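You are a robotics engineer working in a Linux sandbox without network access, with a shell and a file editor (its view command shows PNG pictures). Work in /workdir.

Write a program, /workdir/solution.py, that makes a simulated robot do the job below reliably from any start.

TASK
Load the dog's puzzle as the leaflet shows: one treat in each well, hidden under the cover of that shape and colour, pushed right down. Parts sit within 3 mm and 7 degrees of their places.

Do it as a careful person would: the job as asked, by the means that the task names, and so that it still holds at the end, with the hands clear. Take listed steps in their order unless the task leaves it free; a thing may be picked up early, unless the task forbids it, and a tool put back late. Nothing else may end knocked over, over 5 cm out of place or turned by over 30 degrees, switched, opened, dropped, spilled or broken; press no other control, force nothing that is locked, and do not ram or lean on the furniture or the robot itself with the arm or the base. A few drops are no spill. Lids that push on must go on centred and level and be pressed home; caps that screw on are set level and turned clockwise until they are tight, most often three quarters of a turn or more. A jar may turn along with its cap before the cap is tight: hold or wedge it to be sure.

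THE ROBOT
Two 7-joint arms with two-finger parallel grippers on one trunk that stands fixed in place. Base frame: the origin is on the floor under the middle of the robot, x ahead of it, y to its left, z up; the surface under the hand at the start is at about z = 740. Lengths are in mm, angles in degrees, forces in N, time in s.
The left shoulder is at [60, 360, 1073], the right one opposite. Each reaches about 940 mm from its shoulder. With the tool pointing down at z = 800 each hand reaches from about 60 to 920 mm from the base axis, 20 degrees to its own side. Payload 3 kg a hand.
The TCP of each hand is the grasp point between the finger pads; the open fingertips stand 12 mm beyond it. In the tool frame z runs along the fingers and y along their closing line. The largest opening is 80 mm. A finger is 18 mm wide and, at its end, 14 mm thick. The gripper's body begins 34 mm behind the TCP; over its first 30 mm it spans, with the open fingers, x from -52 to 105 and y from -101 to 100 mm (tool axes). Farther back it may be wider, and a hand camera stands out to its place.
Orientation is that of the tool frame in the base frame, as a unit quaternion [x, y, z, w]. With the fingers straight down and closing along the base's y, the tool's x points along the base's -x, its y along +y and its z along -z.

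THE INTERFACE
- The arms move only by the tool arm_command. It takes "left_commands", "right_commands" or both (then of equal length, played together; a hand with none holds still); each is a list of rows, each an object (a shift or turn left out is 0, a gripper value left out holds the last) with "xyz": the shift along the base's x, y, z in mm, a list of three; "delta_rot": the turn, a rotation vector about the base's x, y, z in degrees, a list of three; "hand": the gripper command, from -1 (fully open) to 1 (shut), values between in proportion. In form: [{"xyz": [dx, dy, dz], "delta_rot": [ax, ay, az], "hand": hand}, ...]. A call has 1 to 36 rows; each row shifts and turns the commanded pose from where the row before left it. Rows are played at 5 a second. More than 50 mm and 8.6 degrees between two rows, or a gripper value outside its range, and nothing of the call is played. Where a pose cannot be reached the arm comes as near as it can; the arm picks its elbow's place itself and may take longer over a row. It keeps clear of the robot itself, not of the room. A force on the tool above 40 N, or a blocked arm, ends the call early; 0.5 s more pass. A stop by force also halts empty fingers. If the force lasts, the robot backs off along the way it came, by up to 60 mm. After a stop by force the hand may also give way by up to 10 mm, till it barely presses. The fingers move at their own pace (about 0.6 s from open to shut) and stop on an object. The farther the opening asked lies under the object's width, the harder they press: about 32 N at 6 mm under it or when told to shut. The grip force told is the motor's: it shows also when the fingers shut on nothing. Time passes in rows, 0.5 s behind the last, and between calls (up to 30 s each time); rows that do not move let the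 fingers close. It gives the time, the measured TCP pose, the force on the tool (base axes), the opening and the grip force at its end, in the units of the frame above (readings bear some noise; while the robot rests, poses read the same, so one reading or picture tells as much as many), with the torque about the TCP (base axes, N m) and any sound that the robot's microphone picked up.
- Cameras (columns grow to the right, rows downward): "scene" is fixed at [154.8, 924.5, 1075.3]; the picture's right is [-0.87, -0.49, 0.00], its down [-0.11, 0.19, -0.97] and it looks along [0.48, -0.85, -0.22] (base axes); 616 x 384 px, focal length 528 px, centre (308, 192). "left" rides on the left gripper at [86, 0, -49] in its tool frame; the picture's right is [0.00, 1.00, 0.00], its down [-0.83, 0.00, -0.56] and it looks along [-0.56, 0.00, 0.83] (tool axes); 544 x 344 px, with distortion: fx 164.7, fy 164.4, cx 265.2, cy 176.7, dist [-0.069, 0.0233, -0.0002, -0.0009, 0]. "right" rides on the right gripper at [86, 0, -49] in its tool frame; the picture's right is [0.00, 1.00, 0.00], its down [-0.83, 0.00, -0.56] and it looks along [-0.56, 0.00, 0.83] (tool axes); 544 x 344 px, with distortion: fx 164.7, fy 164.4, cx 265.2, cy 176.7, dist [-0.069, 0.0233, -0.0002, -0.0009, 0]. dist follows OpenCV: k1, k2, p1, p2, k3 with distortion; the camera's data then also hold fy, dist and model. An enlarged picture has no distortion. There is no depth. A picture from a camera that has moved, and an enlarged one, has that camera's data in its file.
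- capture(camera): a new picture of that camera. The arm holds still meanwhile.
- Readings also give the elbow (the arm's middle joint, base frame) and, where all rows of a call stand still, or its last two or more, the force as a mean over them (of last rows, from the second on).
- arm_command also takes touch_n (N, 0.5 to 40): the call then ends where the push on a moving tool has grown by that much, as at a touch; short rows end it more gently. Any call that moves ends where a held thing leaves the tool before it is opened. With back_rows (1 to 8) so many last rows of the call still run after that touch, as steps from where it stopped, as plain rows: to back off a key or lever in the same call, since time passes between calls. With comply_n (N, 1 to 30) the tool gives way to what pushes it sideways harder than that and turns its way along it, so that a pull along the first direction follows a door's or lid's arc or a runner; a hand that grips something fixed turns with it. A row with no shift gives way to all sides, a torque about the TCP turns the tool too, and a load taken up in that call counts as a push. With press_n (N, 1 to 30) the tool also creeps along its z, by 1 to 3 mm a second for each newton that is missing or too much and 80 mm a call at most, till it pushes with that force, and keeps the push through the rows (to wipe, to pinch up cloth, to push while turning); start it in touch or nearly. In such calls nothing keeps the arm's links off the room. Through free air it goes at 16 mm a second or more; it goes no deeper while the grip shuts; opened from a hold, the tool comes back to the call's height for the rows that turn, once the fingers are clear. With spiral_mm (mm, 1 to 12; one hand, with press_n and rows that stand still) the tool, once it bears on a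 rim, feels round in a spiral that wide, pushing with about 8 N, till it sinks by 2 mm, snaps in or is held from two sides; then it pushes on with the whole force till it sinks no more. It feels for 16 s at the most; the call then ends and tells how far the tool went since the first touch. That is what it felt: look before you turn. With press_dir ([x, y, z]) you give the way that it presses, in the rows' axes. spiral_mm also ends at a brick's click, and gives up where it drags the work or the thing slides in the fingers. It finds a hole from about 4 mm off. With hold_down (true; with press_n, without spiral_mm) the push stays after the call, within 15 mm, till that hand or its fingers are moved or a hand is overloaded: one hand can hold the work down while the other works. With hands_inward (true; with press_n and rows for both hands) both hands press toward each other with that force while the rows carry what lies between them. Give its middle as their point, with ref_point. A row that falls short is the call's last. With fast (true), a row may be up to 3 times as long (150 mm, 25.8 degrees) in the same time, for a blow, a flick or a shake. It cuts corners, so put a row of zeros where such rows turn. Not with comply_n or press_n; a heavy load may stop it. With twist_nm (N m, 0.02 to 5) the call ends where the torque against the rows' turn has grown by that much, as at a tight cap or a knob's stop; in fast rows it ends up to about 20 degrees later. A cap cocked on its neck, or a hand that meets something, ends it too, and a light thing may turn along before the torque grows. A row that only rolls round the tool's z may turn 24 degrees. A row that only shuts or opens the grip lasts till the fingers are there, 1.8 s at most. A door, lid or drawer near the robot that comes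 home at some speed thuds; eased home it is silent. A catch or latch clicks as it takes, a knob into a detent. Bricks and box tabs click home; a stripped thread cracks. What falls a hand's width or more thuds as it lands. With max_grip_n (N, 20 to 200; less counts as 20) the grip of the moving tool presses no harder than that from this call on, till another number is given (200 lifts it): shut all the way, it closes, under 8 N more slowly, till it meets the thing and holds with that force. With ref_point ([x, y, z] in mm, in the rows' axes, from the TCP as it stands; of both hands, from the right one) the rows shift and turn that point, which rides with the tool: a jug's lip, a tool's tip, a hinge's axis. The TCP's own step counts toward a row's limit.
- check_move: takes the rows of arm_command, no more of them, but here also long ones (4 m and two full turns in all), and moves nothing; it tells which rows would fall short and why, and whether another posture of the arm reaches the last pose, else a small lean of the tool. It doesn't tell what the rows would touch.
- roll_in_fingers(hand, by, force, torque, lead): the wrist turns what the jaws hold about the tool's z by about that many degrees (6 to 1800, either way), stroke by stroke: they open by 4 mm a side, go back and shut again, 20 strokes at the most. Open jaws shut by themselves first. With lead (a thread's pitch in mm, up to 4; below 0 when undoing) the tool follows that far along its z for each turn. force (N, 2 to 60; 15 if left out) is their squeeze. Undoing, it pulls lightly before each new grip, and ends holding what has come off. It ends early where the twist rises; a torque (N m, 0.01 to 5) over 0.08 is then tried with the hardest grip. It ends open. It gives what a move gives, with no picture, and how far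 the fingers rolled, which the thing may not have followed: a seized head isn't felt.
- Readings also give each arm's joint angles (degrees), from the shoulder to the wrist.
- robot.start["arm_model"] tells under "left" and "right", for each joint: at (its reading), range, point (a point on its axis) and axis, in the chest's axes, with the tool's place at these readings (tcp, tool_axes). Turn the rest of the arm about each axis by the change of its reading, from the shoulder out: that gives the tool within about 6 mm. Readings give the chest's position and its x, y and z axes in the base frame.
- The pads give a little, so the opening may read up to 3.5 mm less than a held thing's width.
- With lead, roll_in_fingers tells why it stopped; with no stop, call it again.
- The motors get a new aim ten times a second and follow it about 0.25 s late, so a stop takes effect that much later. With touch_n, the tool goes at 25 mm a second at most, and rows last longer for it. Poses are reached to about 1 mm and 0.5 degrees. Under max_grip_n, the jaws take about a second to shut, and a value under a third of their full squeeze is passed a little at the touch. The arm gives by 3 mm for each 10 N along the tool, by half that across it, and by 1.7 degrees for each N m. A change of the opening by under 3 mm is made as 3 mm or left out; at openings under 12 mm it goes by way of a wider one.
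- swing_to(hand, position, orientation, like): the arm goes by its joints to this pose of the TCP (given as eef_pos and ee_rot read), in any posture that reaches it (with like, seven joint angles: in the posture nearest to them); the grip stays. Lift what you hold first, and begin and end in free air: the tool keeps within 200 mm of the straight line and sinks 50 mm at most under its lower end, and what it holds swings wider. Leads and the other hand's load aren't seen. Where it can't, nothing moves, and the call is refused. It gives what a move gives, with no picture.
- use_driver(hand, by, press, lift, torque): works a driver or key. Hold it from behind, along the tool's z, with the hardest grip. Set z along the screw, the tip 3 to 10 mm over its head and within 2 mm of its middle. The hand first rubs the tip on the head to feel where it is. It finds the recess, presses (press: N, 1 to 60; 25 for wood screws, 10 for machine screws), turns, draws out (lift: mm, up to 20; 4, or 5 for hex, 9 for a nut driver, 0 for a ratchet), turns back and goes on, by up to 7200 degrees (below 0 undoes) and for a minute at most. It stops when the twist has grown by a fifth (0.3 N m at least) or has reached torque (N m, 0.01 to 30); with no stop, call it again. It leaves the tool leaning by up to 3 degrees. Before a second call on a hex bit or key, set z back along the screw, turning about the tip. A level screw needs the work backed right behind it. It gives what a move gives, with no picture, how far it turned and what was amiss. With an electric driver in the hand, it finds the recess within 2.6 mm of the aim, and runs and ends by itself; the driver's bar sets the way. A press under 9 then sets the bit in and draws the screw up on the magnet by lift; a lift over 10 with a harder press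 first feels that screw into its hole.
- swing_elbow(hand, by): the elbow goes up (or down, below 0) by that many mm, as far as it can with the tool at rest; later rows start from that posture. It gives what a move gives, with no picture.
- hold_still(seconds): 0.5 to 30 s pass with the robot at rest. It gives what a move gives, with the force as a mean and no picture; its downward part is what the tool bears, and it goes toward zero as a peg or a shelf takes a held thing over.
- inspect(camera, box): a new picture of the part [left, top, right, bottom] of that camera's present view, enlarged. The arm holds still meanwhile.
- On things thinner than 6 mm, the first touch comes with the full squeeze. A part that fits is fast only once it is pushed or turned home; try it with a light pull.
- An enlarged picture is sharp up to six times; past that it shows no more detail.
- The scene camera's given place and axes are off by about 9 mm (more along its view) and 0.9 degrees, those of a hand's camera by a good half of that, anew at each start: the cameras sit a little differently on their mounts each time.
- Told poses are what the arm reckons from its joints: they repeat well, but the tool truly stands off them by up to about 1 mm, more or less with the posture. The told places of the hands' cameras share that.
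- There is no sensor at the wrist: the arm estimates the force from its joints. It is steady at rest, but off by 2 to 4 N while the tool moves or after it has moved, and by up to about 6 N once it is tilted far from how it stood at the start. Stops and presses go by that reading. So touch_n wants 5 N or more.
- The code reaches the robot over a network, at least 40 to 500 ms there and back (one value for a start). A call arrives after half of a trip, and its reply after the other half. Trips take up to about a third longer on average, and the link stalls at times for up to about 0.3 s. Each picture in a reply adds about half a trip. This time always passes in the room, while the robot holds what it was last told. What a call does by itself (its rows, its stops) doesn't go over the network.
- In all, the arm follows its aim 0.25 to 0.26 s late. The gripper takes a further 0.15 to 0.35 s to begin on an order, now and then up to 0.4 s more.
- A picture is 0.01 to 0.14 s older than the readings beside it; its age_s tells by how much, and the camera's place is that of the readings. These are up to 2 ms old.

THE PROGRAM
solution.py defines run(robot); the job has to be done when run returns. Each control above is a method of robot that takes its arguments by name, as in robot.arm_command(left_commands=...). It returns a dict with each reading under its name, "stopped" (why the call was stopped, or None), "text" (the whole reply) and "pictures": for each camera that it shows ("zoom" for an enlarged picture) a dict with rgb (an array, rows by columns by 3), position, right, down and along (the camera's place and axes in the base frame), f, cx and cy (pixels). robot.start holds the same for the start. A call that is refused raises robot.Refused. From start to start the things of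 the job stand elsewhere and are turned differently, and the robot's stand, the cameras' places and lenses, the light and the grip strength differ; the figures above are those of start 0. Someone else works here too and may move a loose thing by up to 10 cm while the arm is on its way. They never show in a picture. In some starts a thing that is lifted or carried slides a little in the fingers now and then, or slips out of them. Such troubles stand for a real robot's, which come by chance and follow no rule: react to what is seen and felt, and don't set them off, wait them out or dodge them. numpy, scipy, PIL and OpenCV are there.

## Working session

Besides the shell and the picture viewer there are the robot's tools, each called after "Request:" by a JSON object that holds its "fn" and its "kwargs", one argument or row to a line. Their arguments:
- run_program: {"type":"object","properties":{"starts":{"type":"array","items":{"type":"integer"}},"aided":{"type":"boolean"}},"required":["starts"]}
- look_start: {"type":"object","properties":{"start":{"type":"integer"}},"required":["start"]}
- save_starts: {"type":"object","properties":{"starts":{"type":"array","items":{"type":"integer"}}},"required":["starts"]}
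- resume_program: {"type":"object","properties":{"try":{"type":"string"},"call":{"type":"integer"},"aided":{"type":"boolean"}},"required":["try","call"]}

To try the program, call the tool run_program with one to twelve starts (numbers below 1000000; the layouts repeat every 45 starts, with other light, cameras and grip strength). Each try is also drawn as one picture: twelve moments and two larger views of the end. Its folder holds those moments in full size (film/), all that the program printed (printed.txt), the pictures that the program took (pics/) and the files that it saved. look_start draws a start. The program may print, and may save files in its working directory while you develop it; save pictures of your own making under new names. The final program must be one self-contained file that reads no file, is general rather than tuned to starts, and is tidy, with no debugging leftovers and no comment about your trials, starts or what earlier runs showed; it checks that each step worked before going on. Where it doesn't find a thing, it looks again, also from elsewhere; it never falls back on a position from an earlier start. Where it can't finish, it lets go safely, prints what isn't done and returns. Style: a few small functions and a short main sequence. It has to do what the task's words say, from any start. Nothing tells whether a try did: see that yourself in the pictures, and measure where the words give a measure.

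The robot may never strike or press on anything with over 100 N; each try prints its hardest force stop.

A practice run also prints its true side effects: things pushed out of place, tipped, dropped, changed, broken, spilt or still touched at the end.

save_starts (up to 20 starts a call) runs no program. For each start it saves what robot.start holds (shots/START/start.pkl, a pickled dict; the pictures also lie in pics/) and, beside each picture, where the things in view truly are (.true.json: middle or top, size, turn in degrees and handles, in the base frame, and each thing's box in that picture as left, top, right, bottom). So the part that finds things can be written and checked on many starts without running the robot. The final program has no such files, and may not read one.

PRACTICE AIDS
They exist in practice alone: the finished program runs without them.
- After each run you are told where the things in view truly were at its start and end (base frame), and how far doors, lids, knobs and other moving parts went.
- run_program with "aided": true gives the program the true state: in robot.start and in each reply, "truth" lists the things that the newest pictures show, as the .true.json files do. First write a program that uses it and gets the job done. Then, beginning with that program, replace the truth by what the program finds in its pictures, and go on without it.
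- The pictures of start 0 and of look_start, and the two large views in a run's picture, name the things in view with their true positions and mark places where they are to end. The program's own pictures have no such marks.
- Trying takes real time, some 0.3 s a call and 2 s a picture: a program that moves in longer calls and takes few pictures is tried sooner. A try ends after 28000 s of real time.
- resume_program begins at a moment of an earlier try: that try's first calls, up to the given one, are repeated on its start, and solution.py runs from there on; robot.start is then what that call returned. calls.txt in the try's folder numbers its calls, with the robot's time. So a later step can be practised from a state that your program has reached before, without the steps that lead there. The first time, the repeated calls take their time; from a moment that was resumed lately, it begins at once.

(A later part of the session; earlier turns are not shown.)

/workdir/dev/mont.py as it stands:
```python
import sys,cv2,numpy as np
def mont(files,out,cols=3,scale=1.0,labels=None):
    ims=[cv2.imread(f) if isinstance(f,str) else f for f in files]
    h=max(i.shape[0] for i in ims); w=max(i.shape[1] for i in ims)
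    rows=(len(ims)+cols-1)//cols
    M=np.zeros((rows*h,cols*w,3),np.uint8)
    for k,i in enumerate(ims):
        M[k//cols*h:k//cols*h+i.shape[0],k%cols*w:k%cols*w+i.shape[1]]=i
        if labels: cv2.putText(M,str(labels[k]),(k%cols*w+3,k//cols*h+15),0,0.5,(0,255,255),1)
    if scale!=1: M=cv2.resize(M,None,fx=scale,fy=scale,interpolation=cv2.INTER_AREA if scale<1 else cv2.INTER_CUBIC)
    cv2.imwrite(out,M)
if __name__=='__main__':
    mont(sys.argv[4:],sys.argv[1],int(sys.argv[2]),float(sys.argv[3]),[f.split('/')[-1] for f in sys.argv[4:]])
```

```bash
cd /workdir; ls; cat build.sh; wc -l src/* dev/hooks.py; cat src/a_see.py
```

```text
__pycache__
build.sh
dev
pics
runs
shots
solution.py
src
start0
#!/bin/bash
cd /workdir
cat src/[a-z]_*.py > solution.py
[ "$1" = final ] || cat dev/hooks.py >> solution.py
python3 -m py_compile solution.py && wc -l solution.py
  368 src/a_see.py
  117 src/b_arm.py
  172 src/c_plan.py
  296 src/d_job.py
   71 dev/hooks.py
 1024 total
"""Loads the dog's puzzle: a treat into each well, then each cover onto its well, in the leaflet's order.

Every part has a known shape, so it is measured by fitting its silhouette to the hand cameras' pictures.
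Lengths are in mm, angles in degrees, poses are 4 x 4 matrices. An "aim" is a tool pose as
[x, y, z, yaw, lean], where lean tips the fingers about their closing line, away from the camera.
"""
from collections import namedtuple
from functools import lru_cache
from itertools import islice, product

import cv2
import numpy as np
from scipy.ndimage import map_coordinates
from scipy.spatial.transform import Rotation

TABLE, TRAY, BOARD, RIM = 740.0, 744.0, 770.0, 779.0
WELLS = {"red": (-95, 41), "blue": (0, 41), "yellow": (95, 41), "purple": (52, -40.5), "green": (-52, -41)}
RIM_WIDTH = 6.25
LEAFLET_WIDTH, LEAFLET_HEIGHT, LEAFLET_SLANT = 420, 265, 0.55
STEPS = [("treat", well) for well in WELLS] + [(well, well) for well in WELLS]

HOVER, LOOKOUT = 860.0, 1050.0
REACH, OPENING = 717, 20
TURNS = 22
STILL = {"xyz": [0, 0, 0]}


# ---------------------------------------------------------------- geometry

def nudge(v):
    """The pose of a shift v[:3] and a rotation vector v[3:]."""
    pose = np.eye(4)
    pose[:3, :3], pose[:3, 3] = cv2.Rodrigues(np.radians(np.asarray(v[3:], float)))[0], v[:3]
    return pose


def upright(x, y, z, yaw=0.0):
    return nudge([x, y, z, 0, 0, yaw])


def tool_pose(aim):
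    return upright(*aim[:4]) @ nudge([0, 0, 0, 0, 180 - aim[4], 0])


def moved(pose, points):
    return np.asarray(points, float) @ pose[:3, :3].T + pose[:3, 3]


def wrap(angle, period=360):
    return (angle + period / 2) % period - period / 2


def yaw_of(pose):
    return np.degrees(np.arctan2(pose[1, 0], pose[0, 0]))


def tilt_of(pose):
    return np.degrees(np.arccos(np.clip(pose[2, 2], -1, 1)))


def apart(a, b):
    return np.linalg.norm(a[:2, 3] - b[:2, 3])


def circle(radius, angles):
    return radius * np.c_[np.cos(np.radians(angles)), np.sin(np.radians(angles))]


def block(xs, ys, zs, step=1000):
    """Points through a box, its corners included."""
    axes = [np.linspace(a, b, int(np.ceil(abs(b - a) / step)) + 1) for a, b in (xs, ys, zs)]
    return np.array(list(product(*axes)), float)


def prism(core, layers):
    """Points round a convex polygon, grown by a radius at each (height, radius) of layers."""
    normals = circle(1, np.arange(2.5, 360, 5))
    corners = core[np.argmax(normals @ core.T, axis=1)]
    return np.vstack([np.c_[corners + radius * normals, np.full(len(normals), z)] for z, radius in layers])


# ---------------------------------------------------------------- the kit

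# colour: direction, half spread and least strength in the log-chroma plane; period: the turn that maps the
# shape onto itself; grips: tool yaws, from the part's own, that put the pads on two opposite faces.
Kind = namedtuple("Kind", "label solid rim half colour period grips width grip_height squeeze")


def cover(label, core, radius, colour, period, grips, width):
    core = np.array(core, float)
    shoulder = [(15.7 + z, radius - 3.2 + r) for r, z in circle(3.1, range(0, 91, 30))]
    solid = prism(core, [(-19, radius - 0.3)] + shoulder)
    rim = prism(core, [(-0.7, radius + RIM_WIDTH), (RIM - BOARD, radius + RIM_WIDTH)])
    return Kind(f"{label} cover", solid, rim, 19, colour, period, grips, width, 11, 30)


SQUARE = np.array([[1, 1], [-1, 1], [-1, -1], [1, -1]], float)
ARCH = np.r_[circle(17, np.arange(0, 181, 5)) + [0, 2], [[-17, -19], [17, -19]]]
CUBE = prism(6.22 * SQUARE, [(side * (6.2 + z), r) for r, z in circle(2.7, range(0, 91, 30)) for side in (1, -1)])
SLAB = block((-150, 150), (-95, 95), (0, 0))
KINDS = {
    "red": cover("red", [[0, 0]], 21.5, (-8, 22, 0.6), 30, range(0, 360, 30), 43),
    "blue": cover("blue", 17 * SQUARE, 3, (131, 30, 0.33), 90, range(0, 360, 90), 40),
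    "yellow": cover("yellow", circle(20.8, range(0, 360, 60)), 3, (-82, 14, 0.45), 60, range(0, 360, 60), 42),
    "purple": cover("purple", ARCH, 3, (60, 30, 0.33), 360, range(0, 360, 90), 44),
    "green": cover("green", [[8, 0], [-8, 0]], 19.5, (-138, 30, 0.28), 180, (0, 180), 39),
    "treat": Kind("treat", CUBE, None, 9, (-28, 13, 0.3), 90, range(0, 360, 90), 18, 14.5, 20),
}


def finger_blocks(gap, step=1000):
    """Tip and root of both fingers, in the tool frame."""
    return [block((-10, 10), (side * (gap / 2 + inner), side * (gap / 2 + outer)), zs, step)
            for side in (1, -1) for inner, outer, zs in ((0, 14.5, (-7, 12)), (2, 26, (-36, -12)))]


# ---------------------------------------------------------------- seeing

class Picture:
    """A hand camera's picture, with the camera's and the tool's pose when it was taken."""

    def __init__(self, shot, correction, tool, gap, cast):
        self.shot, self.tool, self.gap, self.cast = shot, tool, gap, cast
        self.rgb = shot["rgb"].astype(np.float32)
        self.told = camera_pose(shot)
        self.correct(correction)
        self.chroma = log_chroma(cv2.GaussianBlur(self.rgb, (0, 0), 0.7)) - cast

    def correct(self, correction):
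        self.from_base = np.linalg.inv(self.told @ correction)

    def pixels(self, points):
        return lens(self.shot, moved(self.from_base, points))

    def share(self, name):
        """How much each pixel has the colour of that kind, from 0 to 1."""
        direction, spread, strength = KINDS[name].colour
        off = np.abs(wrap(np.degrees(np.angle(self.chroma)) - direction))
        return np.clip(2 - 1.5 * off / spread, 0, 1) * np.clip(2 * np.abs(self.chroma) / strength - 1.5, 0, 1)

    def clear(self, solids=()):
        """1 where neither the hand nor one of these convex solids is in the way."""
        mask = np.ones(self.rgb.shape[:2], np.uint8)
        hand = finger_blocks(self.gap) + [block((-20, 20), (-100, 100), (-46, -32), 20)]
        for points in [moved(self.tool, part) for part in hand] + list(solids):
            corners = np.clip(self.pixels(points), -5000, 5000).astype(np.int32)
            cv2.fillConvexPoly(mask, cv2.convexHull(corners), 0)
        return cv2.erode(mask, np.ones((7, 7), np.uint8))

    def spread(self, image, points):
        """The image's values where a grid of points is seen; nan where it isn't."""
        pixels = (self.pixels(points) - 0.5).astype(np.float32)
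        image = np.where(self.clear(), image, np.nan).astype(np.float32)
        return cv2.remap(image, pixels, None, cv2.INTER_LINEAR, borderValue=np.nan)


def camera_pose(shot):
    pose = np.eye(4)
    pose[:3] = np.column_stack([shot[key] for key in ("right", "down", "along", "position")])
    return pose


def lens(shot, points):
    """Pixels of points given in the camera's frame."""
    depth = np.maximum(points[..., 2], 1)
    x, y = points[..., 0] / depth, points[..., 1] / depth
    k1, k2, p1, p2, _ = shot.get("dist", (0, 0, 0, 0, 0))
    r2 = x * x + y * y
    gain = 1 + k1 * r2 + k2 * r2 * r2
    x, y = x * gain + 2 * p1 * x * y + p2 * (r2 + 2 * x * x), y * gain + p1 * (r2 + 2 * y * y) + 2 * p2 * x * y
    return np.stack([shot["cx"] + shot["f"] * x, shot["cy"] + shot.get("fy", shot["f"]) * y], axis=-1)


def log_chroma(rgb):
    red, green, blue = np.moveaxis(np.log(rgb + 8.0), -1, 0)
    return red - green + 1j * (blue - green)


def sample(image, pixels):
    return map_coordinates(image, [pixels[..., 1] - 0.5, pixels[..., 0] - 0.5], order=1)


class Outline:
    """The edges of a colour that lie within reach of a convex solid's silhouette in one picture."""
    SAMPLES = 80

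    def __init__(self, picture, share, clear, points, reach):
        self.shot = picture.shot
        self.scale = max(points[:, 2].mean(), 20) / self.shot["f"]
        pixels = lens(self.shot, points)
        hull = cv2.convexHull(pixels.astype(np.float32), returnPoints=False)[:, 0]
        sides = pixels[np.roll(hull, -1)] - pixels[hull]
        lengths = np.linalg.norm(sides, axis=1)
        ends = np.cumsum(lengths)
        along = (np.arange(self.SAMPLES) + 0.5) / self.SAMPLES * ends[-1]
        i = np.searchsorted(ends, along)
        self.a, self.b, self.t = hull[i], np.roll(hull, -1)[i], (1 - (ends[i] - along) / lengths[i])[:, None]
        self.normals = np.c_[sides[i, 1], -sides[i, 0]] / lengths[i, None]
        spots = self.spots(points)
        self.visible = sample(clear, spots) > 0

        offsets = np.arange(-(span := int(min(reach / self.scale, 60)) + 5), span + 0.1, 0.5)
        rays = spots[:, None] + offsets[:, None] * self.normals[:, None]
        inside = np.where(sample(clear, rays) > 0, sample(share, rays), np.nan)
        means = np.mean([inside[:, k:k + len(offsets) - 5] for k in range(6)], axis=0)
        steps = np.nan_to_num(means[:, :-7] - means[:, 7:])
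        best = np.argmax(steps - 0.25 * np.abs(offsets[6:-6]) / span, axis=1)
        self.found = self.visible & (steps[np.arange(self.SAMPLES), best] > 0.4)
        self.edges, contrast = self.sharpen(picture.rgb, spots + offsets[best + 6, None] * self.normals)
        self.trust = (contrast ** 2 / (contrast ** 2 + 15 ** 2))[self.found]

    def sharpen(self, rgb, edges):
        """Moves each edge to where its two sides' colours are mixed half and half, and tells their contrast."""
        rays = edges[:, None] + np.linspace(-3, 3, 13)[:, None] * self.normals[:, None]
        colours = np.stack([sample(rgb[..., c], rays) for c in range(3)], axis=-1)
        inner, outer = colours[:, :2].mean(axis=1, keepdims=True), colours[:, -2:].mean(axis=1, keepdims=True)
        contrast = np.linalg.norm(inner - outer, axis=-1)
        mix = np.clip(((colours - outer) * (inner - outer)).sum(-1) / (contrast ** 2 + 1), 0, 1)
        return edges + 6.5 * (mix.mean(axis=1, keepdims=True) - 0.5) * self.normals, contrast[:, 0]

    def spots(self, points):
        return lens(self.shot, points[self.a]) * (1 - self.t) + lens(self.shot, points[self.b]) * self.t

    def misses(self, points):
        return (((self.spots(points) - self.edges) * self.normals).sum(axis=1) * self.scale)[self.found]


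def solve(views, scene, sigma, reaches):
    """Fits the silhouettes scene(x), one for each (picture, colour, solids in the way) of views.

    Returns x, and for each view the share of its visible outline that matches and the share that is visible.
    """
    x, sigma = np.zeros(len(sigma)), np.array(sigma, float)
    masks = [(picture, picture.share(name), picture.clear(solids)) for picture, name, solids in views]
    for reach in reaches:
        outlines = [Outline(*mask, points, reach) for mask, points in zip(masks, scene(x))]

        def misses(x):
            return np.concatenate([outline.misses(points) for outline, points in zip(outlines, scene(x))])

        slopes = np.column_stack([(misses(x + 0.01 * unit) - misses(x)) / 0.01 for unit in np.eye(len(x))])
        trust = np.concatenate([outline.trust for outline in outlines])
        for _ in range(3):
            errors = misses(x)
            weighted = slopes.T * trust / (1 + (4 * errors / reach) ** 2)
            x = x - np.linalg.solve(weighted @ slopes + np.diag(sigma ** -2), weighted @ errors + x / sigma ** 2)
    matches = [np.sum(np.abs(o.misses(points)) < max(0.8, 1.2 * o.scale)) / max(o.visible.sum(), 12)
               for o, points in zip(outlines, scene(x))]
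    return x, np.array(matches), np.array([o.visible.mean() for o in outlines])


def fit(pictures, solids, pose, sigma, reaches, axes=np.eye(4), in_the_way=()):
    """Refines the pose of rigidly joined (colour, points) solids. Returns it with the share that matches."""
    frame = axes.copy()
    frame[:3, 3] = pose[:3, 3]
    local = np.linalg.inv(frame) @ pose
    pairs = list(product(pictures, solids))

    def scene(x):
        return [moved(picture.from_base @ frame @ nudge(x) @ local, points) for picture, (_, points) in pairs]

    x, matches, visible = solve([(picture, name, in_the_way) for picture, (name, _) in pairs], scene, sigma, reaches)
    return frame @ nudge(x) @ local, (matches @ visible) / max(visible.sum(), 0.3)


def rims():
    return [(name, KINDS[name].rim + [*spot, 0]) for name, spot in WELLS.items()]


def calibrate(pictures, board):
    """Finds the error of a camera's mount from pictures of the board taken at different tool yaws."""
    pairs = list(product(pictures, rims()))

    def scene(x):
        mount, pose = np.linalg.inv(nudge(x[:6])), board @ upright(x[6], x[7], 0, x[8])
        return [moved(mount @ np.linalg.inv(picture.told) @ pose, points) for picture, (_, points) in pairs]

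    views = [(picture, name, ()) for picture, (name, _) in pairs]
    x, matches, visible = solve(views, scene, [5, 5, 5, 0.5, 0.5, 0.3, 20, 20, 10], [20, 14, 8, 4, 3, 3])
    return nudge(x[:6]), board @ upright(x[6], x[7], 0, x[8]), (matches @ visible) / max(visible.sum(), 1)


# ---------------------------------------------------------------- searching the table

CELL, CORNER = 3.0, np.array([280.0, -720.0])
GRID = CORNER + CELL * np.stack(np.mgrid[:280, :490], axis=-1)


def level(z):
    return np.dstack([GRID, np.broadcast_to(z, GRID.shape[:2])])


def cells(points):
    return np.round((points[..., :2] - CORNER) / CELL).astype(int)


def shifted(image, offset):
    """The map whose every cell holds what lies that far from it."""
    return np.roll(image, -np.round(np.asarray(offset) / CELL).astype(int), axis=(0, 1))


def disc_mean(image, outer, inner=0):
    radii = CELL * np.hypot(*np.mgrid[-18:19, -18:19])
    kernel = ((radii <= outer) & (radii >= inner)).astype(np.float32)
    return cv2.filter2D(np.nan_to_num(image).astype(np.float32), -1, kernel / kernel.sum())


def seen_mean(maps):
    return np.nansum(maps, axis=0) / np.maximum(np.isfinite(maps).sum(axis=0), 1)


def peaks(scores, least, spacing):
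    """Yields the cells of a map's highest peaks."""
    scores = scores.copy()
    while scores.max() > least:
        cell = np.unravel_index(scores.argmax(), scores.shape)
        yield cell
        scores[np.linalg.norm(GRID - GRID[cell], axis=-1) < spacing] = -1


def spot_board(pictures):
    """The rough pose at which all five wells show their colours, or None."""
    maps = {name: disc_mean(seen_mean([p.spread(p.share(name), level(RIM - 3)) for p in pictures]), 26, 14)
            for name in WELLS}
    yaws = np.arange(0, 360, 3)
    scores = np.array([sum(shifted(maps[name], moved(upright(0, 0, 0, yaw), [*spot, 0])[:2])
                           for name, spot in WELLS.items()) for yaw in yaws])
    turn, *cell = np.unravel_index(scores.argmax(), scores.shape)
    return upright(*GRID[tuple(cell)], BOARD, yaws[turn]) if scores.max() > 3 else None


def spot_leaflets(pictures):
    """Poses of the leaning leaflets' lower edges, found by their being brighter than what is around them."""
    half = LEAFLET_WIDTH / 2
    pairs = [((4, y, 6), (-9, y, 0)) for y in np.linspace(-half + 10, half - 10, 15)]
    pairs += [((z * LEAFLET_SLANT, side * (half - 6), z), (z * LEAFLET_SLANT, side * (half + 9), z))
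              for z in range(10, 160, 20) for side in (1, -1)]
    logs = [np.log(picture.rgb.mean(axis=2) + 8) for picture in pictures]
    maps = {z: np.array([p.spread(log, level(TABLE + z)) for p, log in zip(pictures, logs)])
            for z in {point[2] for pair in pairs for point in pair}}

    def brightness(point, yaw):
        return np.array([shifted(m, moved(upright(0, 0, 0, yaw), point)[:2]) for m in maps[point[2]]])

    yaws = np.arange(-24, 25, 2)
    scores = np.array([np.mean([seen_mean(np.clip((brightness(a, yaw) - brightness(b, yaw)) / 0.15, -1, 1))
                                for a, b in pairs], axis=0) for yaw in yaws])
    return [upright(*GRID[cell], TABLE, yaws[scores[(slice(None), *cell)].argmax()])
            for cell in peaks(scores.max(axis=0), 0.55, 350)]


def footprints(picture, name, ground):
    """Where a column of a part's height, standing on the ground map, shows that part's colour throughout."""
    share, half = picture.share(name), KINDS[name].half
    return np.min([picture.spread(share, level(ground + half * k)) for k in (0.3, 1, 1.7)], axis=0)


def spot_parts(picture, name, ground):
    """Scores each cell for holding the middle of a part of that kind."""
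    prints, half = footprints(picture, name, ground), KINDS[name].half
    return disc_mean(prints, 0.8 * half) - 1.5 * disc_mean(prints, 2.6 * half, 1.9 * half)


def fit_standing(picture, name, pose):
    """The best pose of a part that stands near that one, whatever its yaw."""
    tries = [fit([picture], [(name, KINDS[name].solid)], pose @ upright(0, 0, 0, yaw), [10, 10, 0.3, 0.1, 0.1, 20],
                 [12, 8, 5, 3, 2, 1.5]) for yaw in range(0, KINDS[name].period, 30)]
    return max(tries, key=lambda found: found[1])
```

```bash
cd /workdir; cat src/b_arm.py src/c_plan.py
```

```text
# ---------------------------------------------------------------- the arms

class Setback(Exception):
    """A step did not work, and the table has to be looked over again."""


def aim_of(tool):
    yaw = np.degrees(np.arctan2(-tool[0, 1], tool[1, 1]))
    fingers = upright(0, 0, 0, -yaw)[:3, :3] @ tool[:3, 2]
    return np.array([*tool[:3, 3], yaw, np.degrees(np.arctan2(fingers[0], -fingers[2]))])


def at_height(aim, z):
    return np.array([aim[0], aim[1], z, aim[3], aim[4]])


def steps(start, end, stride=45):
    count = max(np.linalg.norm(end[:3] - start[:3]) / stride, np.abs(end[3:] - start[3:]).sum() / 8, 1)
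    return list(np.linspace(start, end, int(np.ceil(count)) + 1)[1:])


class Arm:
    """One arm with its gripper and its camera."""

    def __init__(self, robot, name):
        self.robot, self.name, self.side = robot, name, 1 if name == "left" else -1
        self.reading = start = robot.start
        self.shoulder = start["chest position"] + np.array(start["arm_model"][name]["point"][0]) @ start["chest axes"]
        self.lens = start["pictures"][name]
        self.mount = np.linalg.inv(self.tool) @ camera_pose(self.lens)
        self.correction, self.cast, self.held = np.eye(4), None, None

    @property
    def tool(self):
        turn = Rotation.from_quat(self.reading[f"{self.name}_ee_rot"]).as_rotvec(degrees=True)
        return nudge([*self.reading[f"{self.name}_eef_pos"], *turn])

    @property
    def aim(self):
        return self.unwound(aim_of(self.tool))

    @property
    def gap(self):
        return self.reading[f"{self.name}_finger_gap"]

    def bearing(self, point):
        return np.degrees(np.arctan2(point[1] - self.shoulder[1], point[0] - self.shoulder[0]))

    def twist(self, aim):
        """How far the last joint stands from the middle of its range."""
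        return wrap(aim[3] - self.bearing(aim) + 45 * self.side)

    def unwound(self, aim):
        """The same aim, with its yaw counted so that turning to it stays within the last joint's range."""
        return np.array([*aim[:3], self.twist(aim) + self.bearing(aim) - 45 * self.side, aim[4]])

    def stretch(self, tool):
        """The wrist's distance from the shoulder; the wrist lies 207 behind the TCP and 88 to the side."""
        offset = tool[:3, 3] - self.shoulder
        along = offset @ tool[:3, 2]
        return np.hypot(along - 207, np.sqrt(offset @ offset - along ** 2) - 88)

    def command(self, rows, **options):
        self.reading = self.robot.arm_command(**{f"{self.name}_commands": rows}, **options)
        if self.held and self.gap < 10:
            name, self.held = self.held.name, None
            raise Setback(f"the {KINDS[name].label} slipped out of the fingers")
        return self.reading["stopped"]

    def move(self, *aims, stride=45, **options):
        """Goes through these aims. Returns why it was stopped, or None."""
        stops = [self.aim] + [self.unwound(aim) for aim in aims]
        path = [tool_pose(aim) for a, b in zip(stops, stops[1:]) for aim in steps(a, b, stride)]
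        for first in range(0, len(path), 34):
            poses = [self.tool] + path[first:first + 34]
            rows = [{"xyz": (b - a)[:3, 3].tolist(),
                     "delta_rot": Rotation.from_matrix(b[:3, :3] @ a[:3, :3].T).as_rotvec(degrees=True).tolist()}
                    for a, b in zip(poses, poses[1:])]
            if stopped := self.command(rows + [STILL] * 2, **options):
                return stopped
        return None

    def go(self, *aims, **options):
        if stopped := self.move(*aims, **options):
            raise Setback(f"the {self.name} arm was stopped: {stopped}")

    def lift(self, z=HOVER):
        if self.aim[2] < z - 2:
            self.go(at_height(self.aim, z), stride=30)

    def press(self, force):
        self.command([STILL] * 6, press_n=force, press_dir=[0, 0, -1])

    def set_gap(self, gap):
        self.held = None
        if abs(gap - self.gap) > 3:
            self.command([{"hand": 1 - gap / 40}])

    def shut(self, force):
        self.command([{"hand": 1}] + [STILL] * 2, max_grip_n=force)

    def look(self, points=None):
        """A picture of the whole view, or one enlarged round these points."""
        if points is None:
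            shot = self.robot.capture(camera=self.name)["pictures"][self.name]
        else:
            pixels = lens(self.lens, moved(np.linalg.inv(self.tool @ self.mount @ self.correction), points))
            size = np.array(self.lens["rgb"].shape[1::-1])
            low = np.clip(pixels.min(axis=0), 0, size - 24)
            box = np.r_[low, np.clip(pixels.max(axis=0), low + 24, size)].astype(int).tolist()
            shot = self.robot.inspect(camera=self.name, box=box)["pictures"]["zoom"]
        if self.cast is None:
            chroma = log_chroma(shot["rgb"][:200].astype(float))
            self.cast = np.median(chroma.real) + 1j * np.median(chroma.imag)
        return Picture(shot, self.correction, self.tool, self.gap, self.cast)


# ---------------------------------------------------------------- what is where

Part = namedtuple("Part", "name pose")
Route = namedtuple("Route", "cost arm grip goal")


def points_of(part):
    return moved(part.pose, KINDS[part.name].solid)


def around(points, margin):
    low, high = points.min(axis=0) - [margin, margin, 0], points.max(axis=0) + [margin, margin, 0]
    return block(*zip(low, high))


def tops(solids, floor=TABLE):
    """A map of heights over convex solids."""
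    heights = np.full(GRID.shape[:2], floor, np.float32)
    for points in sorted(solids, key=lambda points: points[:, 2].max()):
        cv2.fillConvexPoly(heights, cv2.convexHull(cells(points)[:, ::-1].astype(np.int32)), points[:, 2].max())
    return heights


def grown(heights, margin):
    size = 2 * round(margin / CELL) + 1
    return cv2.dilate(heights.astype(np.float32), cv2.getStructuringElement(cv2.MORPH_ELLIPSE, (size, size)))


class Scene:
    """The arms and all that is known of the table."""

    def __init__(self, robot):
        self.arms = [Arm(robot, "left"), Arm(robot, "right")]
        self.board, self.leaflets, self.loose, self.loaded = None, [], [], set()
        self.clutter = self.bare = np.zeros(GRID.shape[:2], bool)

    def to_do(self):
        return [step for step in STEPS if step not in self.loaded]

    def seat(self, name, well):
        return self.board @ upright(*WELLS[well], KINDS[name].half)

    def placed(self):
        return [Part(name, self.seat(name, well)) for name, well in self.loaded]

    def fixtures(self):
        return [] if self.board is None else [moved(self.board, s) for s in [SLAB] + [rim for _, rim in rims()]]

    def heights(self, without=None):
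        parts = [points_of(part) for part in self.loose + self.placed() if part is not without]
        heights = tops(self.fixtures() + parts)
        for leaflet in self.leaflets:
            x, y, _ = np.moveaxis(moved(np.linalg.inv(leaflet), level(TABLE)), -1, 0)
            ramp = np.clip((x + 5) / LEAFLET_SLANT, 0, LEAFLET_HEIGHT) * (np.abs(y) < LEAFLET_WIDTH / 2 + 5)
            heights = np.maximum(heights, TABLE + ramp)
        return heights

    def free_spots(self, without):
        """Places on the bare table, well clear of everything, and near both arms."""
        free = self.bare & (self.heights(without) <= TABLE) & np.all(np.abs(GRID - [570, 0]) < [230, 400], axis=-1)
        room = CELL * cv2.distanceTransform(free.astype(np.uint8), cv2.DIST_L2, 3)
        reach = np.max([np.linalg.norm(GRID - arm.shoulder[:2], axis=-1) for arm in self.arms], axis=0)
        scores = np.where(room > 50, 1000 + 4 * np.minimum(room, 85) - np.maximum(reach, 620), 0)
        return [GRID[cell] for cell in islice(peaks(scores, 0, 90), 5)]


# ---------------------------------------------------------------- choosing grips and paths

BODY = np.vstack([block((-20, 20), (-102, 102), (-110, -34), 14), block((-53, -30), (-14, 14), (-82, -46), 14),
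                  block((30, 108), (-14, 14), (-95, -50), 14), block((-44, 44), (-44, 90), (-300, -110), 30)])


@lru_cache
def hand_points(gap):
    return np.vstack(finger_blocks(gap, 8) + [BODY])


def headroom(points, heights):
    rows, columns = np.clip(cells(points), 0, np.array(heights.shape) - 1).T
    return (points[:, 2] - heights[rows, columns]).min()


# A grip's skew is a turn that the closing jaws take out of the part; its shift moves the pads toward the wrist.
Grip = namedtuple("Grip", "turn lean skew shift")
PLAIN, TILTED = [(0, 0, 0)], [(10, 0, 0), (-10, 0, 0)]
REACHING = PLAIN + list(product((10, 20, 30, -15, -30, -40, -50), (0, 20, -20), (0, 8)))


def grip_aim(name, pose, grip, skewed=False):
    yaw = yaw_of(pose) + grip.turn + grip.skew * skewed
    middle = pose[:2, 3] - circle(np.sign(grip.lean) * grip.shift, [yaw])[0]
    return np.array([*middle, pose[2, 3] + KINDS[name].grip_height, yaw, grip.lean])


class Planner:
    """Rates the ways of carrying one part from a pose to any of several goals."""

    def __init__(self, scene, part):
        self.arms, self.name, self.kind = scene.arms, part.name, KINDS[part.name]
        heights = scene.heights(without=part)
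        self.tight, self.roomy = grown(heights, 3), grown(np.maximum(heights, TABLE + 30 * scene.clutter), 15)
        self.strain = lru_cache(None)(self.strain)

    def strain(self, arm, aim):
        """How awkward a tool pose is: infinite where it is out of reach or the hand would touch something."""
        tool, twist = tool_pose(aim), abs(arm.twist(aim))
        stretch = arm.stretch(tool)
        if stretch > REACH or twist > 152:
            return np.inf
        points = moved(tool, hand_points(self.kind.width + OPENING))
        if headroom(points, self.tight) < 1:
            return np.inf
        cramped = headroom(points, self.roomy) < 1
        return (twist / 110) ** 4 + abs(aim[4]) / 10 + max(stretch - REACH + 30, 0) / 15 + 3 * cramped

    def best(self, pose, goals, styles):
        """The easiest route, or None."""
        routes = []
        for arm, turn, style in product(self.arms, self.kind.grips, styles):
            grip = Grip(turn, *style)
            start = arm.unwound(grip_aim(self.name, pose, grip, skewed=True))
            cost = self.strain(arm, tuple(start.round(1))) + abs(grip.skew) / 7 + grip.shift / 6
            for goal in goals if cost < np.inf else ():
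                end = arm.unwound(grip_aim(self.name, goal, grip))
                way = abs(end[3] - start[3]) / 200 + apart(pose, goal) / 500
                routes.append(Route(cost + way + self.strain(arm, tuple(end.round(1))), arm, grip, goal))
        return min((route for route in routes if route.cost < np.inf), key=lambda route: route.cost, default=None)


def alike(name, pose):
    return [pose @ upright(0, 0, 0, yaw) for yaw in range(0, 360, KINDS[name].period)]


def plan(scene, part, seat):
    """A route to the seat; failing that, one to a spot on the table from which the seat can be reached."""
    planner, kind, seats = Planner(scene, part), KINDS[part.name], alike(part.name, seat)
    if route := planner.best(part.pose, seats, PLAIN) or planner.best(part.pose, seats, TILTED):
        return route
    stands = [upright(*spot, TABLE + kind.half, yaw)
              for spot in scene.free_spots(part) for yaw in range(0, kind.period, 30)]
    for styles in (PLAIN, TILTED):
        goals = [goal for stand in stands if planner.best(stand, seats, styles) for goal in alike(part.name, stand)]
        if route := planner.best(part.pose, goals, REACHING):
            return route
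    raise Setback(f"there is no way to grip the {kind.label}")


def travel(scene, arm, aim):
    """Parks the other arm, then takes this one to the aim along the first path that clears everything."""
    for other in scene.arms:
        if other is not arm:
            park(other)
    heights = grown(scene.heights(), 6)
    body = np.vstack([hand_points(round(arm.gap)), block((-25, 25), (-25, 25), (0, 35 if arm.held else 0), 12)])
    start, end = arm.aim, arm.unwound(aim)
    for rise, retreat in ((0, 0), (0, 80), (70, 0), (70, 160), (140, 80), (LOOKOUT - HOVER, 0)):
        z = max(start[2], end[2], HOVER + rise)
        ends = [at_height(start, z), at_height(end, z)]
        turning = [stop - [retreat, 0, 0, 0, 0] for stop in ends] if retreat else []
        stops = [ends[0], *turning, ends[1]]
        path = [tool_pose(step) for a, b in zip(stops, stops[1:]) for step in steps(a, b, 15)]
        if all(headroom(moved(tool, body), heights) > 4 and arm.stretch(tool) < REACH + 3 for tool in path[:-1]):
            break
    arm.go(*stops, end, stride=35 if arm.held else 45)


def park(arm):
    home = np.array([380, 520 * arm.side, LOOKOUT, 0, 0])
    if np.linalg.norm(arm.aim - home) > 10:
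        arm.go(at_height(arm.aim - [20, 0, 0, 0, 0], max(arm.aim[2], LOOKOUT - 60)), home)
```

```bash
cd /workdir; cat src/d_job.py; cat dev/hooks.py; cat dev/rl.py
```

```text
# ---------------------------------------------------------------- looking the table over

VIEWPOINTS = [(0, 470, 330), (0, 610, 200), (1, 600, -170), (1, 460, -90),
              (0, 430, 90), (0, 580, 540), (1, 520, -380), (0, 700, 30)]


def views(scene):
    """Yields an arm and its picture from one viewpoint after the other."""
    for index, x, y in VIEWPOINTS:
        arm = scene.arms[index]
        travel(scene, arm, [x, y, LOOKOUT, 0, 0])
        yield arm, arm.look()


def calibrate_camera(scene, arm):
    """Looks at the board from three sides, to correct both the camera's mount and the board's pose."""
    offset = scene.board[:2, 3] - arm.shoulder[:2]
    spot = arm.shoulder[:2] + offset * min(1, 680 / np.linalg.norm(offset))
    pictures = []
    for twist in (70, 0, -70):
        travel(scene, arm, [*spot, 950, arm.bearing(spot) + arm.side * (twist - 25), 0])
        pictures.append(arm.look(moved(scene.board, np.c_[circle(135, range(0, 360, 20)), np.full(18, 5)])))
    arm.correction, board, match = calibrate(pictures, scene.board)
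    if match < 0.6:
        raise Setback("the wells can't be made out")
    scene.board = board


def map_table(scene):
    """Finds the board and the leaflets, and tells bare table from clutter."""
    seen, scene.board = [], None
    for view in views(scene):
        seen.append(view)
        pictures = [picture for _, picture in seen]
        if len(seen) >= 4 and (board := spot_board(pictures)) is not None:
            break
    else:
        raise Setback("the board is nowhere to be seen")
    scene.board = board
    for arm in reversed(scene.arms):
        calibrate_camera(scene, arm)
    for arm, picture in seen:
        picture.correct(arm.correction)
    scene.leaflets = spot_leaflets(pictures)
    scene.bare = seen_mean([picture.spread(table_like(picture), level(TABLE)) for picture in pictures]) > 0.6
    scene.clutter = seen_mean([p.spread(np.abs(p.chroma) > 0.3, level(TABLE + 15)) for p in pictures]) > 0.9


def table_like(picture):
    logs = cv2.medianBlur(np.log(picture.rgb.mean(axis=2) + 8), 3)
    grey = np.abs(picture.chroma) < 0.2
    usual = np.nanmedian(picture.spread(np.where(grey, logs, np.nan), level(TABLE))[30:150, 150:350])
    return grey & (np.abs(logs - usual) < 0.3)


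def missing(scene, name):
    return sum(step[0] == name for step in scene.to_do()) > sum(part.name == name for part in scene.loose)


def find_parts(scene):
    """Goes from viewpoint to viewpoint until every part that is still to be loaded has been measured."""
    scene.loose = []
    ground, taken = tops([moved(scene.board, SLAB)]), grown(scene.heights(), 6) > RIM + 1
    for arm, picture in views(scene):
        for name, kind in KINDS.items():
            for cell in islice(peaks(spot_parts(picture, name, ground) * ~taken, 0.35, 30), 8):
                foot = max(ground[cell], TRAY if name == "treat" else TABLE)
                guess = Part(name, upright(*GRID[cell], foot + kind.half))
                known = [part for part in scene.loose + scene.placed() if part.name == name]
                if missing(scene, name) and all(apart(guess.pose, part.pose) > 17 for part in known):
                    pose, match = fit_standing(arm.look(around(points_of(guess), 18)), name, guess.pose)
                    if match > 0.75 and all(apart(pose, part.pose) > 12 for part in known):
                        scene.loose.append(Part(name, pose))
        if not any(missing(scene, name) for name in KINDS):
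            break
    scene.clutter = scene.clutter & (grown(tops(scene.fixtures() + list(map(points_of, scene.loose))), 21) <= TABLE)


# ---------------------------------------------------------------- handling the parts

def glare(picture, part):
    """A cover's top, where it is seen at so flat an angle that it mirrors the room."""
    camera = moved(np.linalg.inv(picture.from_base @ part.pose), [0, 0, 0]) - [0, 0, KINDS[part.name].half]
    solid = KINDS[part.name].solid
    flat = part.name != "treat" and camera[2] < np.hypot(*camera[:2])
    return [moved(part.pose, solid[solid[:, 2] > 0] * [1.05, 1.05, 1])] if flat else []


def measure(picture, part, sigma=(6, 6, 2, 0.2, 0.2, 8), axes=np.eye(4), in_the_way=()):
    """The part as this picture shows it, near the pose where it is expected."""
    pose = part.pose
    for reaches in ([14, 8], [4, 2, 1.5]):
        hidden = [*in_the_way, *glare(picture, Part(part.name, pose))]
        pose, match = fit([picture], [(part.name, KINDS[part.name].solid)], pose, sigma, reaches, axes, hidden)
    if match < 0.55:
        raise Setback(f"the {KINDS[part.name].label} is not where it was expected")
    return Part(part.name, pose)


def remeasure(scene, arm, part):
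    seen = measure(arm.look(around(points_of(part), 16)), part)
    scene.loose = [seen if other is part else other for other in scene.loose]
    return seen


def measure_well(scene, picture, well, in_the_way=()):
    """The pose of the well's floor as this picture shows it."""
    pose, match = fit([picture], [(well, KINDS[well].rim)], scene.board @ upright(*WELLS[well], 0),
                      [4, 4, 0.7, 0.1, 0.1, 0.7], [10, 5, 3, 2, 1.5], in_the_way=in_the_way)
    if match < 0.5:
        scene.board = None
        raise Setback(f"the {well} well is not where it was expected")
    return pose


def rim_points(scene, well):
    return moved(scene.board @ upright(*WELLS[well], 0), KINDS[well].rim)


def pick(scene, part, seat):
    """Takes the part up, measuring it anew over it and before the fingers close. Returns the route to take."""
    kind = KINDS[part.name]
    for _ in range(3):
        route, expected = plan(scene, part, seat), part.pose
        arm = route.arm
        travel(scene, arm, at_height(grip_aim(part.name, part.pose, route.grip, skewed=True), HOVER))
        arm.set_gap(kind.width + OPENING)
        part = remeasure(scene, arm, part)
        if apart(part.pose, expected) < 8:
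            break
    aim = grip_aim(part.name, part.pose, route.grip, skewed=True)
    arm.go(at_height(aim, HOVER), at_height(aim, aim[2] + 45), stride=25)
    arm.go(aim, stride=8, touch_n=9)
    part = remeasure(scene, arm, part)
    if np.linalg.norm((closer := grip_aim(part.name, part.pose, route.grip, skewed=True))[:3] - arm.aim[:3]) > 1.5:
        arm.go(closer, stride=2, touch_n=9)
    arm.shut(kind.squeeze)
    if abs(arm.gap - kind.width + 2) > 6:
        arm.set_gap(kind.width + OPENING)
        raise Setback(f"the fingers did not get hold of the {kind.label}")
    hold = np.linalg.inv(tool_pose(grip_aim(part.name, part.pose, route.grip))) @ part.pose
    arm.held, scene.loose = Part(part.name, hold), [other for other in scene.loose if other is not part]
    arm.lift()
    return route


def in_hand(arm):
    return Part(arm.held.name, arm.tool @ arm.held.pose)


def aim_for(arm, goal):
    """The aim that stands the held part on the goal."""
    aim = aim_of(goal @ np.linalg.inv(arm.held.pose))
    foot = [0, 0, -KINDS[arm.held.name].half]
    aim[:3] += moved(goal, foot) - moved(tool_pose(aim) @ arm.held.pose, foot)
    return aim


def bring_over(scene, arm, goal):
    """Carries the held part over its goal and measures how it sits in the fingers. Returns the picture."""
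    aim = aim_for(arm, goal)
    travel(scene, arm, at_height(aim, max(HOVER, aim[2] + 5.2 * KINDS[arm.held.name].half)))
    picture = arm.look(np.vstack([around(points_of(in_hand(arm)), 3), block((-36, 36), (-36, 36), (0, 0)) + goal[:3, 3]]))
    seen = measure(picture, in_hand(arm), (4, 0.7, 3, 0.7, 4, 1), axes=arm.tool)
    arm.held = Part(seen.name, np.linalg.inv(arm.tool) @ seen.pose)
    return picture


def lower(arm, goal):
    """Lowers the held part onto the goal until it touches. Returns the TCP's height with the part right down."""
    aim = aim_for(arm, goal)
    arm.go(at_height(aim, arm.aim[2]), at_height(aim, aim[2] + 14), stride=15)
    arm.move(at_height(aim, max(aim[2] - 0.7, goal[2, 3] + 13.5 if arm.held.name == "treat" else 0)), stride=1.5, touch_n=6)
    return aim[2]


def release(arm):
    arm.set_gap(arm.gap + 14)
    arm.lift()


def set_down(scene, arm, goal):
    """Stands the held part on the table."""
    name = arm.held.name
    bring_over(scene, arm, goal)
    if lower(arm, goal) < arm.aim[2] - 6:
        raise Setback(f"something is in the way of the {KINDS[name].label}")
    release(arm)
    scene.loose.append(Part(name, goal))


def seat_seen(scene, picture, arm, well, goal):
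    floor = measure_well(scene, picture, well, [points_of(in_hand(arm))])
    turn = wrap(yaw_of(goal) - yaw_of(floor))
    period = KINDS[arm.held.name].period
    return floor @ upright(0, 0, KINDS[arm.held.name].half, period * round(turn / period))


def put_treat(scene, arm, well, goal):
    picture = bring_over(scene, arm, goal)
    goal = seat_seen(scene, picture, arm, well, goal)
    if lower(arm, goal) < arm.aim[2] - 6:
        raise Setback(f"something is in the way in the {well} well")
    release(arm)
    picture = arm.look(around(rim_points(scene, well), 12))
    floor, treat = measure_well(scene, picture, well), measure(picture, Part("treat", goal), (6, 6, 0.2, 0.2, 0.2, 8))
    if apart(treat.pose, floor) < 1.8 and abs(wrap(yaw_of(treat.pose) - yaw_of(floor), 90)) < 4.5:
        scene.loaded.add(("treat", well))
    else:
        scene.loose.append(treat)


def put_cover(scene, arm, well, goal):
    for _ in range(3):
        picture = bring_over(scene, arm, goal)
        goal = seat_seen(scene, picture, arm, well, goal)
        treat, match = fit([picture], [("treat", CUBE)], scene.seat("treat", well), (3, 3, 0.5, 0.2, 0.2, 5), [6, 3, 2, 1.5], in_the_way=[points_of(in_hand(arm))])
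        if match < 0.4:
            scene.loaded.discard(("treat", well))
            raise Setback(f"the treat is gone from the {well} well")
        depth = lower(arm, goal)
        if arm.aim[2] > depth + 1:
            arm.press(10)
        if arm.aim[2] < depth + 5.5:
            break
        arm.lift()
    else:
        raise Setback(f"the {well} cover does not go into its well")
    arm.set_gap(arm.gap + 14)
    arm.lift(arm.aim[2] + 35)
    push_home(arm, well, goal)
    scene.loaded.add((well, well))


def push_home(arm, well, goal):
    """Presses on the cover with the closed fingertips, harder each time, until it is felt to be right down."""
    aim = np.array([*goal[:2, 3], BOARD + 2 * KINDS[well].half, *arm.aim[3:]])
    aim[:3] -= 12 * tool_pose(aim)[:3, 2] - [0, 0, 9 * abs(np.sin(np.radians(aim[4])))]
    arm.set_gap(13)
    arm.move(at_height(aim, aim[2] + 14), at_height(aim, aim[2] - 2), stride=4, touch_n=7)
    for force in (14, 22, 30):
        arm.press(force)
        if (high := arm.aim[2] - aim[2]) < 1.5:
            break
    arm.lift()
    if abs(high) > 2.5:
        raise Setback(f"the {well} cover is not right down")


def load(scene, name, well):
    """Does one step of the leaflet, or brings its part to where the step can be done."""
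    seat = scene.seat(name, well)
    parts = [part for part in scene.loose if part.name == name]
    if not parts:
        raise Setback(f"no {KINDS[name].label} was found")
    route = pick(scene, min(parts, key=lambda part: apart(part.pose, seat)), seat)
    if apart(route.goal, seat) > 1:
        set_down(scene, route.arm, route.goal)
    elif name == "treat":
        put_treat(scene, route.arm, well, route.goal)
    else:
        put_cover(scene, route.arm, well, route.goal)


def recover(scene):
    """Gets the hands clear and empty, and finds the board and the parts anew."""
    for arm in scene.arms:
        arm.lift()
    if scene.board is None:
        map_table(scene)
    for arm in scene.arms:
        if arm.held:
            spot = scene.free_spots(None)[0]
            set_down(scene, arm, upright(*spot, TABLE + KINDS[arm.held.name].half, yaw_of(in_hand(arm).pose)))
    find_parts(scene)


def run(robot):
    scene, unsure = Scene(robot), True
    for _ in range(TURNS):
        try:
            if unsure:
                recover(scene)
            unsure = False
            if not scene.to_do():
                break
            load(scene, *scene.to_do()[0])
        except Setback as setback:
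            print(f"Looking again: {setback}.")
            unsure = True
    for arm in scene.arms:
        park(arm)
    for name, well in scene.to_do():
        print(f"Not done: the {KINDS[name].label} is not in the {well} well.")


# ==== development hooks
import time as _time, pickle as _pickle, traceback as _tb
np.set_printoptions(suppress=True, linewidth=220, precision=1)
_P0 = [None]; _LOG = open("log.txt", "w"); _N = [0]; _R = [None]; _SHOTS = []
def _log(*a): print(*a, file=_LOG, flush=True)
def _p(m): return np.r_[m[:3, 3], yaw_of(m), tilt_of(m)]
_fit = fit
def fit(pictures, solids, pose, sigma, reaches, *a, **k):
    out, match = _fit(pictures, solids, pose, sigma, reaches, *a, **k)
    if reaches[-1] > 5: _P0[0] = pose; return out, match
    if _P0[0] is not None: pose, _P0[0] = _P0[0], None
    who = _tb.extract_stack(limit=4)
    if who[-2].name not in ("fit_standing", "<listcomp>", "<genexpr>"):
        p = pictures[0]
        _log("   fit", who[-3].name, who[-2].name, solids[0][0], _p(pose), "d", _p(out) - _p(pose), "match %.2f" % match, "pic", p.n)
        _draw(p, [(n, moved(out, s)) for n, s in solids], "%.2f" % match)
    return out, match
def _draw(p, solids, text):
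    if not hasattr(p, "im"): p.im = np.ascontiguousarray(p.rgb[..., ::-1].astype(np.uint8)); p.k = 0
    for n, s in solids:
        cv2.polylines(p.im, [cv2.convexHull((np.clip(p.pixels(s) - .5, -2000, 2000) * 16).astype(np.int32))], True, (255, 255, 255), 1, cv2.LINE_AA, 4)
    p.k += 1; cv2.putText(p.im, solids[0][0] + " " + text, (380, 18 * p.k), 0, .5, (0, 255, 255), 1)
    cv2.imwrite("o%03d.jpg" % p.n, p.im)
_fs = fit_standing
def fit_standing(picture, name, pose):
    out, match = _fs(picture, name, pose)
    _log("   standing", name, _p(pose), "->", _p(out), "match %.2f" % match, "pic", picture.n); _draw(picture, [(name, moved(out, KINDS[name].solid))], "%.2f" % match)
    return out, match
_look = Arm.look
def look(self, points=None):
    p = _look(self, points); _N[0] += 1; p.n = _N[0]
    _SHOTS.append(dict(n=p.n, arm=self.name, shot=p.shot, correction=self.correction, tool=p.tool, gap=p.gap, cast=p.cast, truth=_T[0]))
    if points is None: cv2.imwrite("o%03d.jpg" % p.n, p.rgb[..., ::-1].astype(np.uint8)); _log("   wide", p.n)
    return p
Arm.look = look
_T = [None]
_cmd = Arm.command
def command(self, rows, **o):
    try: return _cmd(self, rows, **o)
    finally:
        r = self.reading; _T[0] = r.get("truth")
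        _log("  %s t%.0f n%d" % (self.name[0].upper(), r["clock"], len(rows)), o or "", self.aim, "gap", self.gap, "F", r[self.name + "_ft_force"], "J", np.round(r[self.name + "_joint angles"]).astype(int), (r["stopped"] or "")[:110])
Arm.command = command
def _trace(name, show):
    f = globals()[name]
    def g(*a, **k):
        _log(name, show(*a, **k)); return f(*a, **k)
    globals()[name] = g
_trace("load", lambda s, n, w: (n, w)); _trace("recover", lambda s: ""); _trace("find_parts", lambda s: "")
_trace("lower", lambda a, g: (_p(g), aim_for(a, g))); _trace("push_home", lambda a, w, g: "")
_plan = plan
def plan(scene, part, seat):
    r = _plan(scene, part, seat); _log(" plan", part.name, _p(part.pose), r.arm.name, r.grip, "goal", _p(r.goal), "cost %.1f" % r.cost); return r
_cal = calibrate
def calibrate(p, b):
    c, b, m = _cal(p, b); _log("calibrate", c[:3, 3], _p(b), m); return c, b, m
_si = Setback.__init__
def _init(self, m): _si(self, m); _log("SETBACK", m, "pic", _N[0])
Setback.__init__ = _init
_sc = Scene.__init__
def _sinit(self, robot): _sc(self, robot); _R[0] = self
Scene.__init__ = _sinit
_run = run
def run(robot):
    t0 = _time.time()
    try: _run(robot)
    finally:
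        s = _R[0]; _log("END", len(s.loaded), "pics", _N[0], "real", round(_time.time() - t0), "leaflets", [_p(l) for l in s.leaflets])
        _pickle.dump(dict(shots=_SHOTS, board=s.board, leaflets=s.leaflets, bare=s.bare, clutter=s.clutter), open("shots.pkl", "wb"))
import sys,time,pickle,re,glob; sys.path[:0]=['/workdir/dev']
exec(''.join(open(f).read() for f in sorted(glob.glob('/workdir/src/[a-z]_*.py'))))
from mont import mont
np.set_printoptions(suppress=True,linewidth=200,precision=2)
def load_run(d):
    R=pickle.load(open(f'/workdir/runs/{d}/shots.pkl','rb')); R['log']=open(f'/workdir/runs/{d}/log.txt').read().splitlines()
    R['S']={s['n']:s for s in R['shots']}; return R
def P(R,n):
    s=R['S'][n]; return Picture(s['shot'],s['correction'],s['tool'],s['gap'],s['cast'])
def fits(R):
    for l in R['log']:
        m=re.match(r'\s+fit (\S+) (\S+) (\w+) \[(.*?)\] d \[(.*?)\] match (\S+) pic (\d+)',l)
        if m: yield dict(who=m[1],fn=m[2],name=m[3],p=np.array(m[4].split(),float),d=np.array(m[5].split(),float),match=float(m[6]),n=int(m[7]))
def draw(p,solids,text=''):
    im=np.ascontiguousarray(p.rgb[...,::-1].astype(np.uint8))
    for s in solids: cv2.polylines(im,[cv2.convexHull((np.clip(p.pixels(s)-.5,-2000,2000)*16).astype(np.int32))],True,(255,255,255),1,cv2.LINE_AA,4)
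    cv2.putText(im,text,(300,18),0,.5,(0,255,255),1); return im
```

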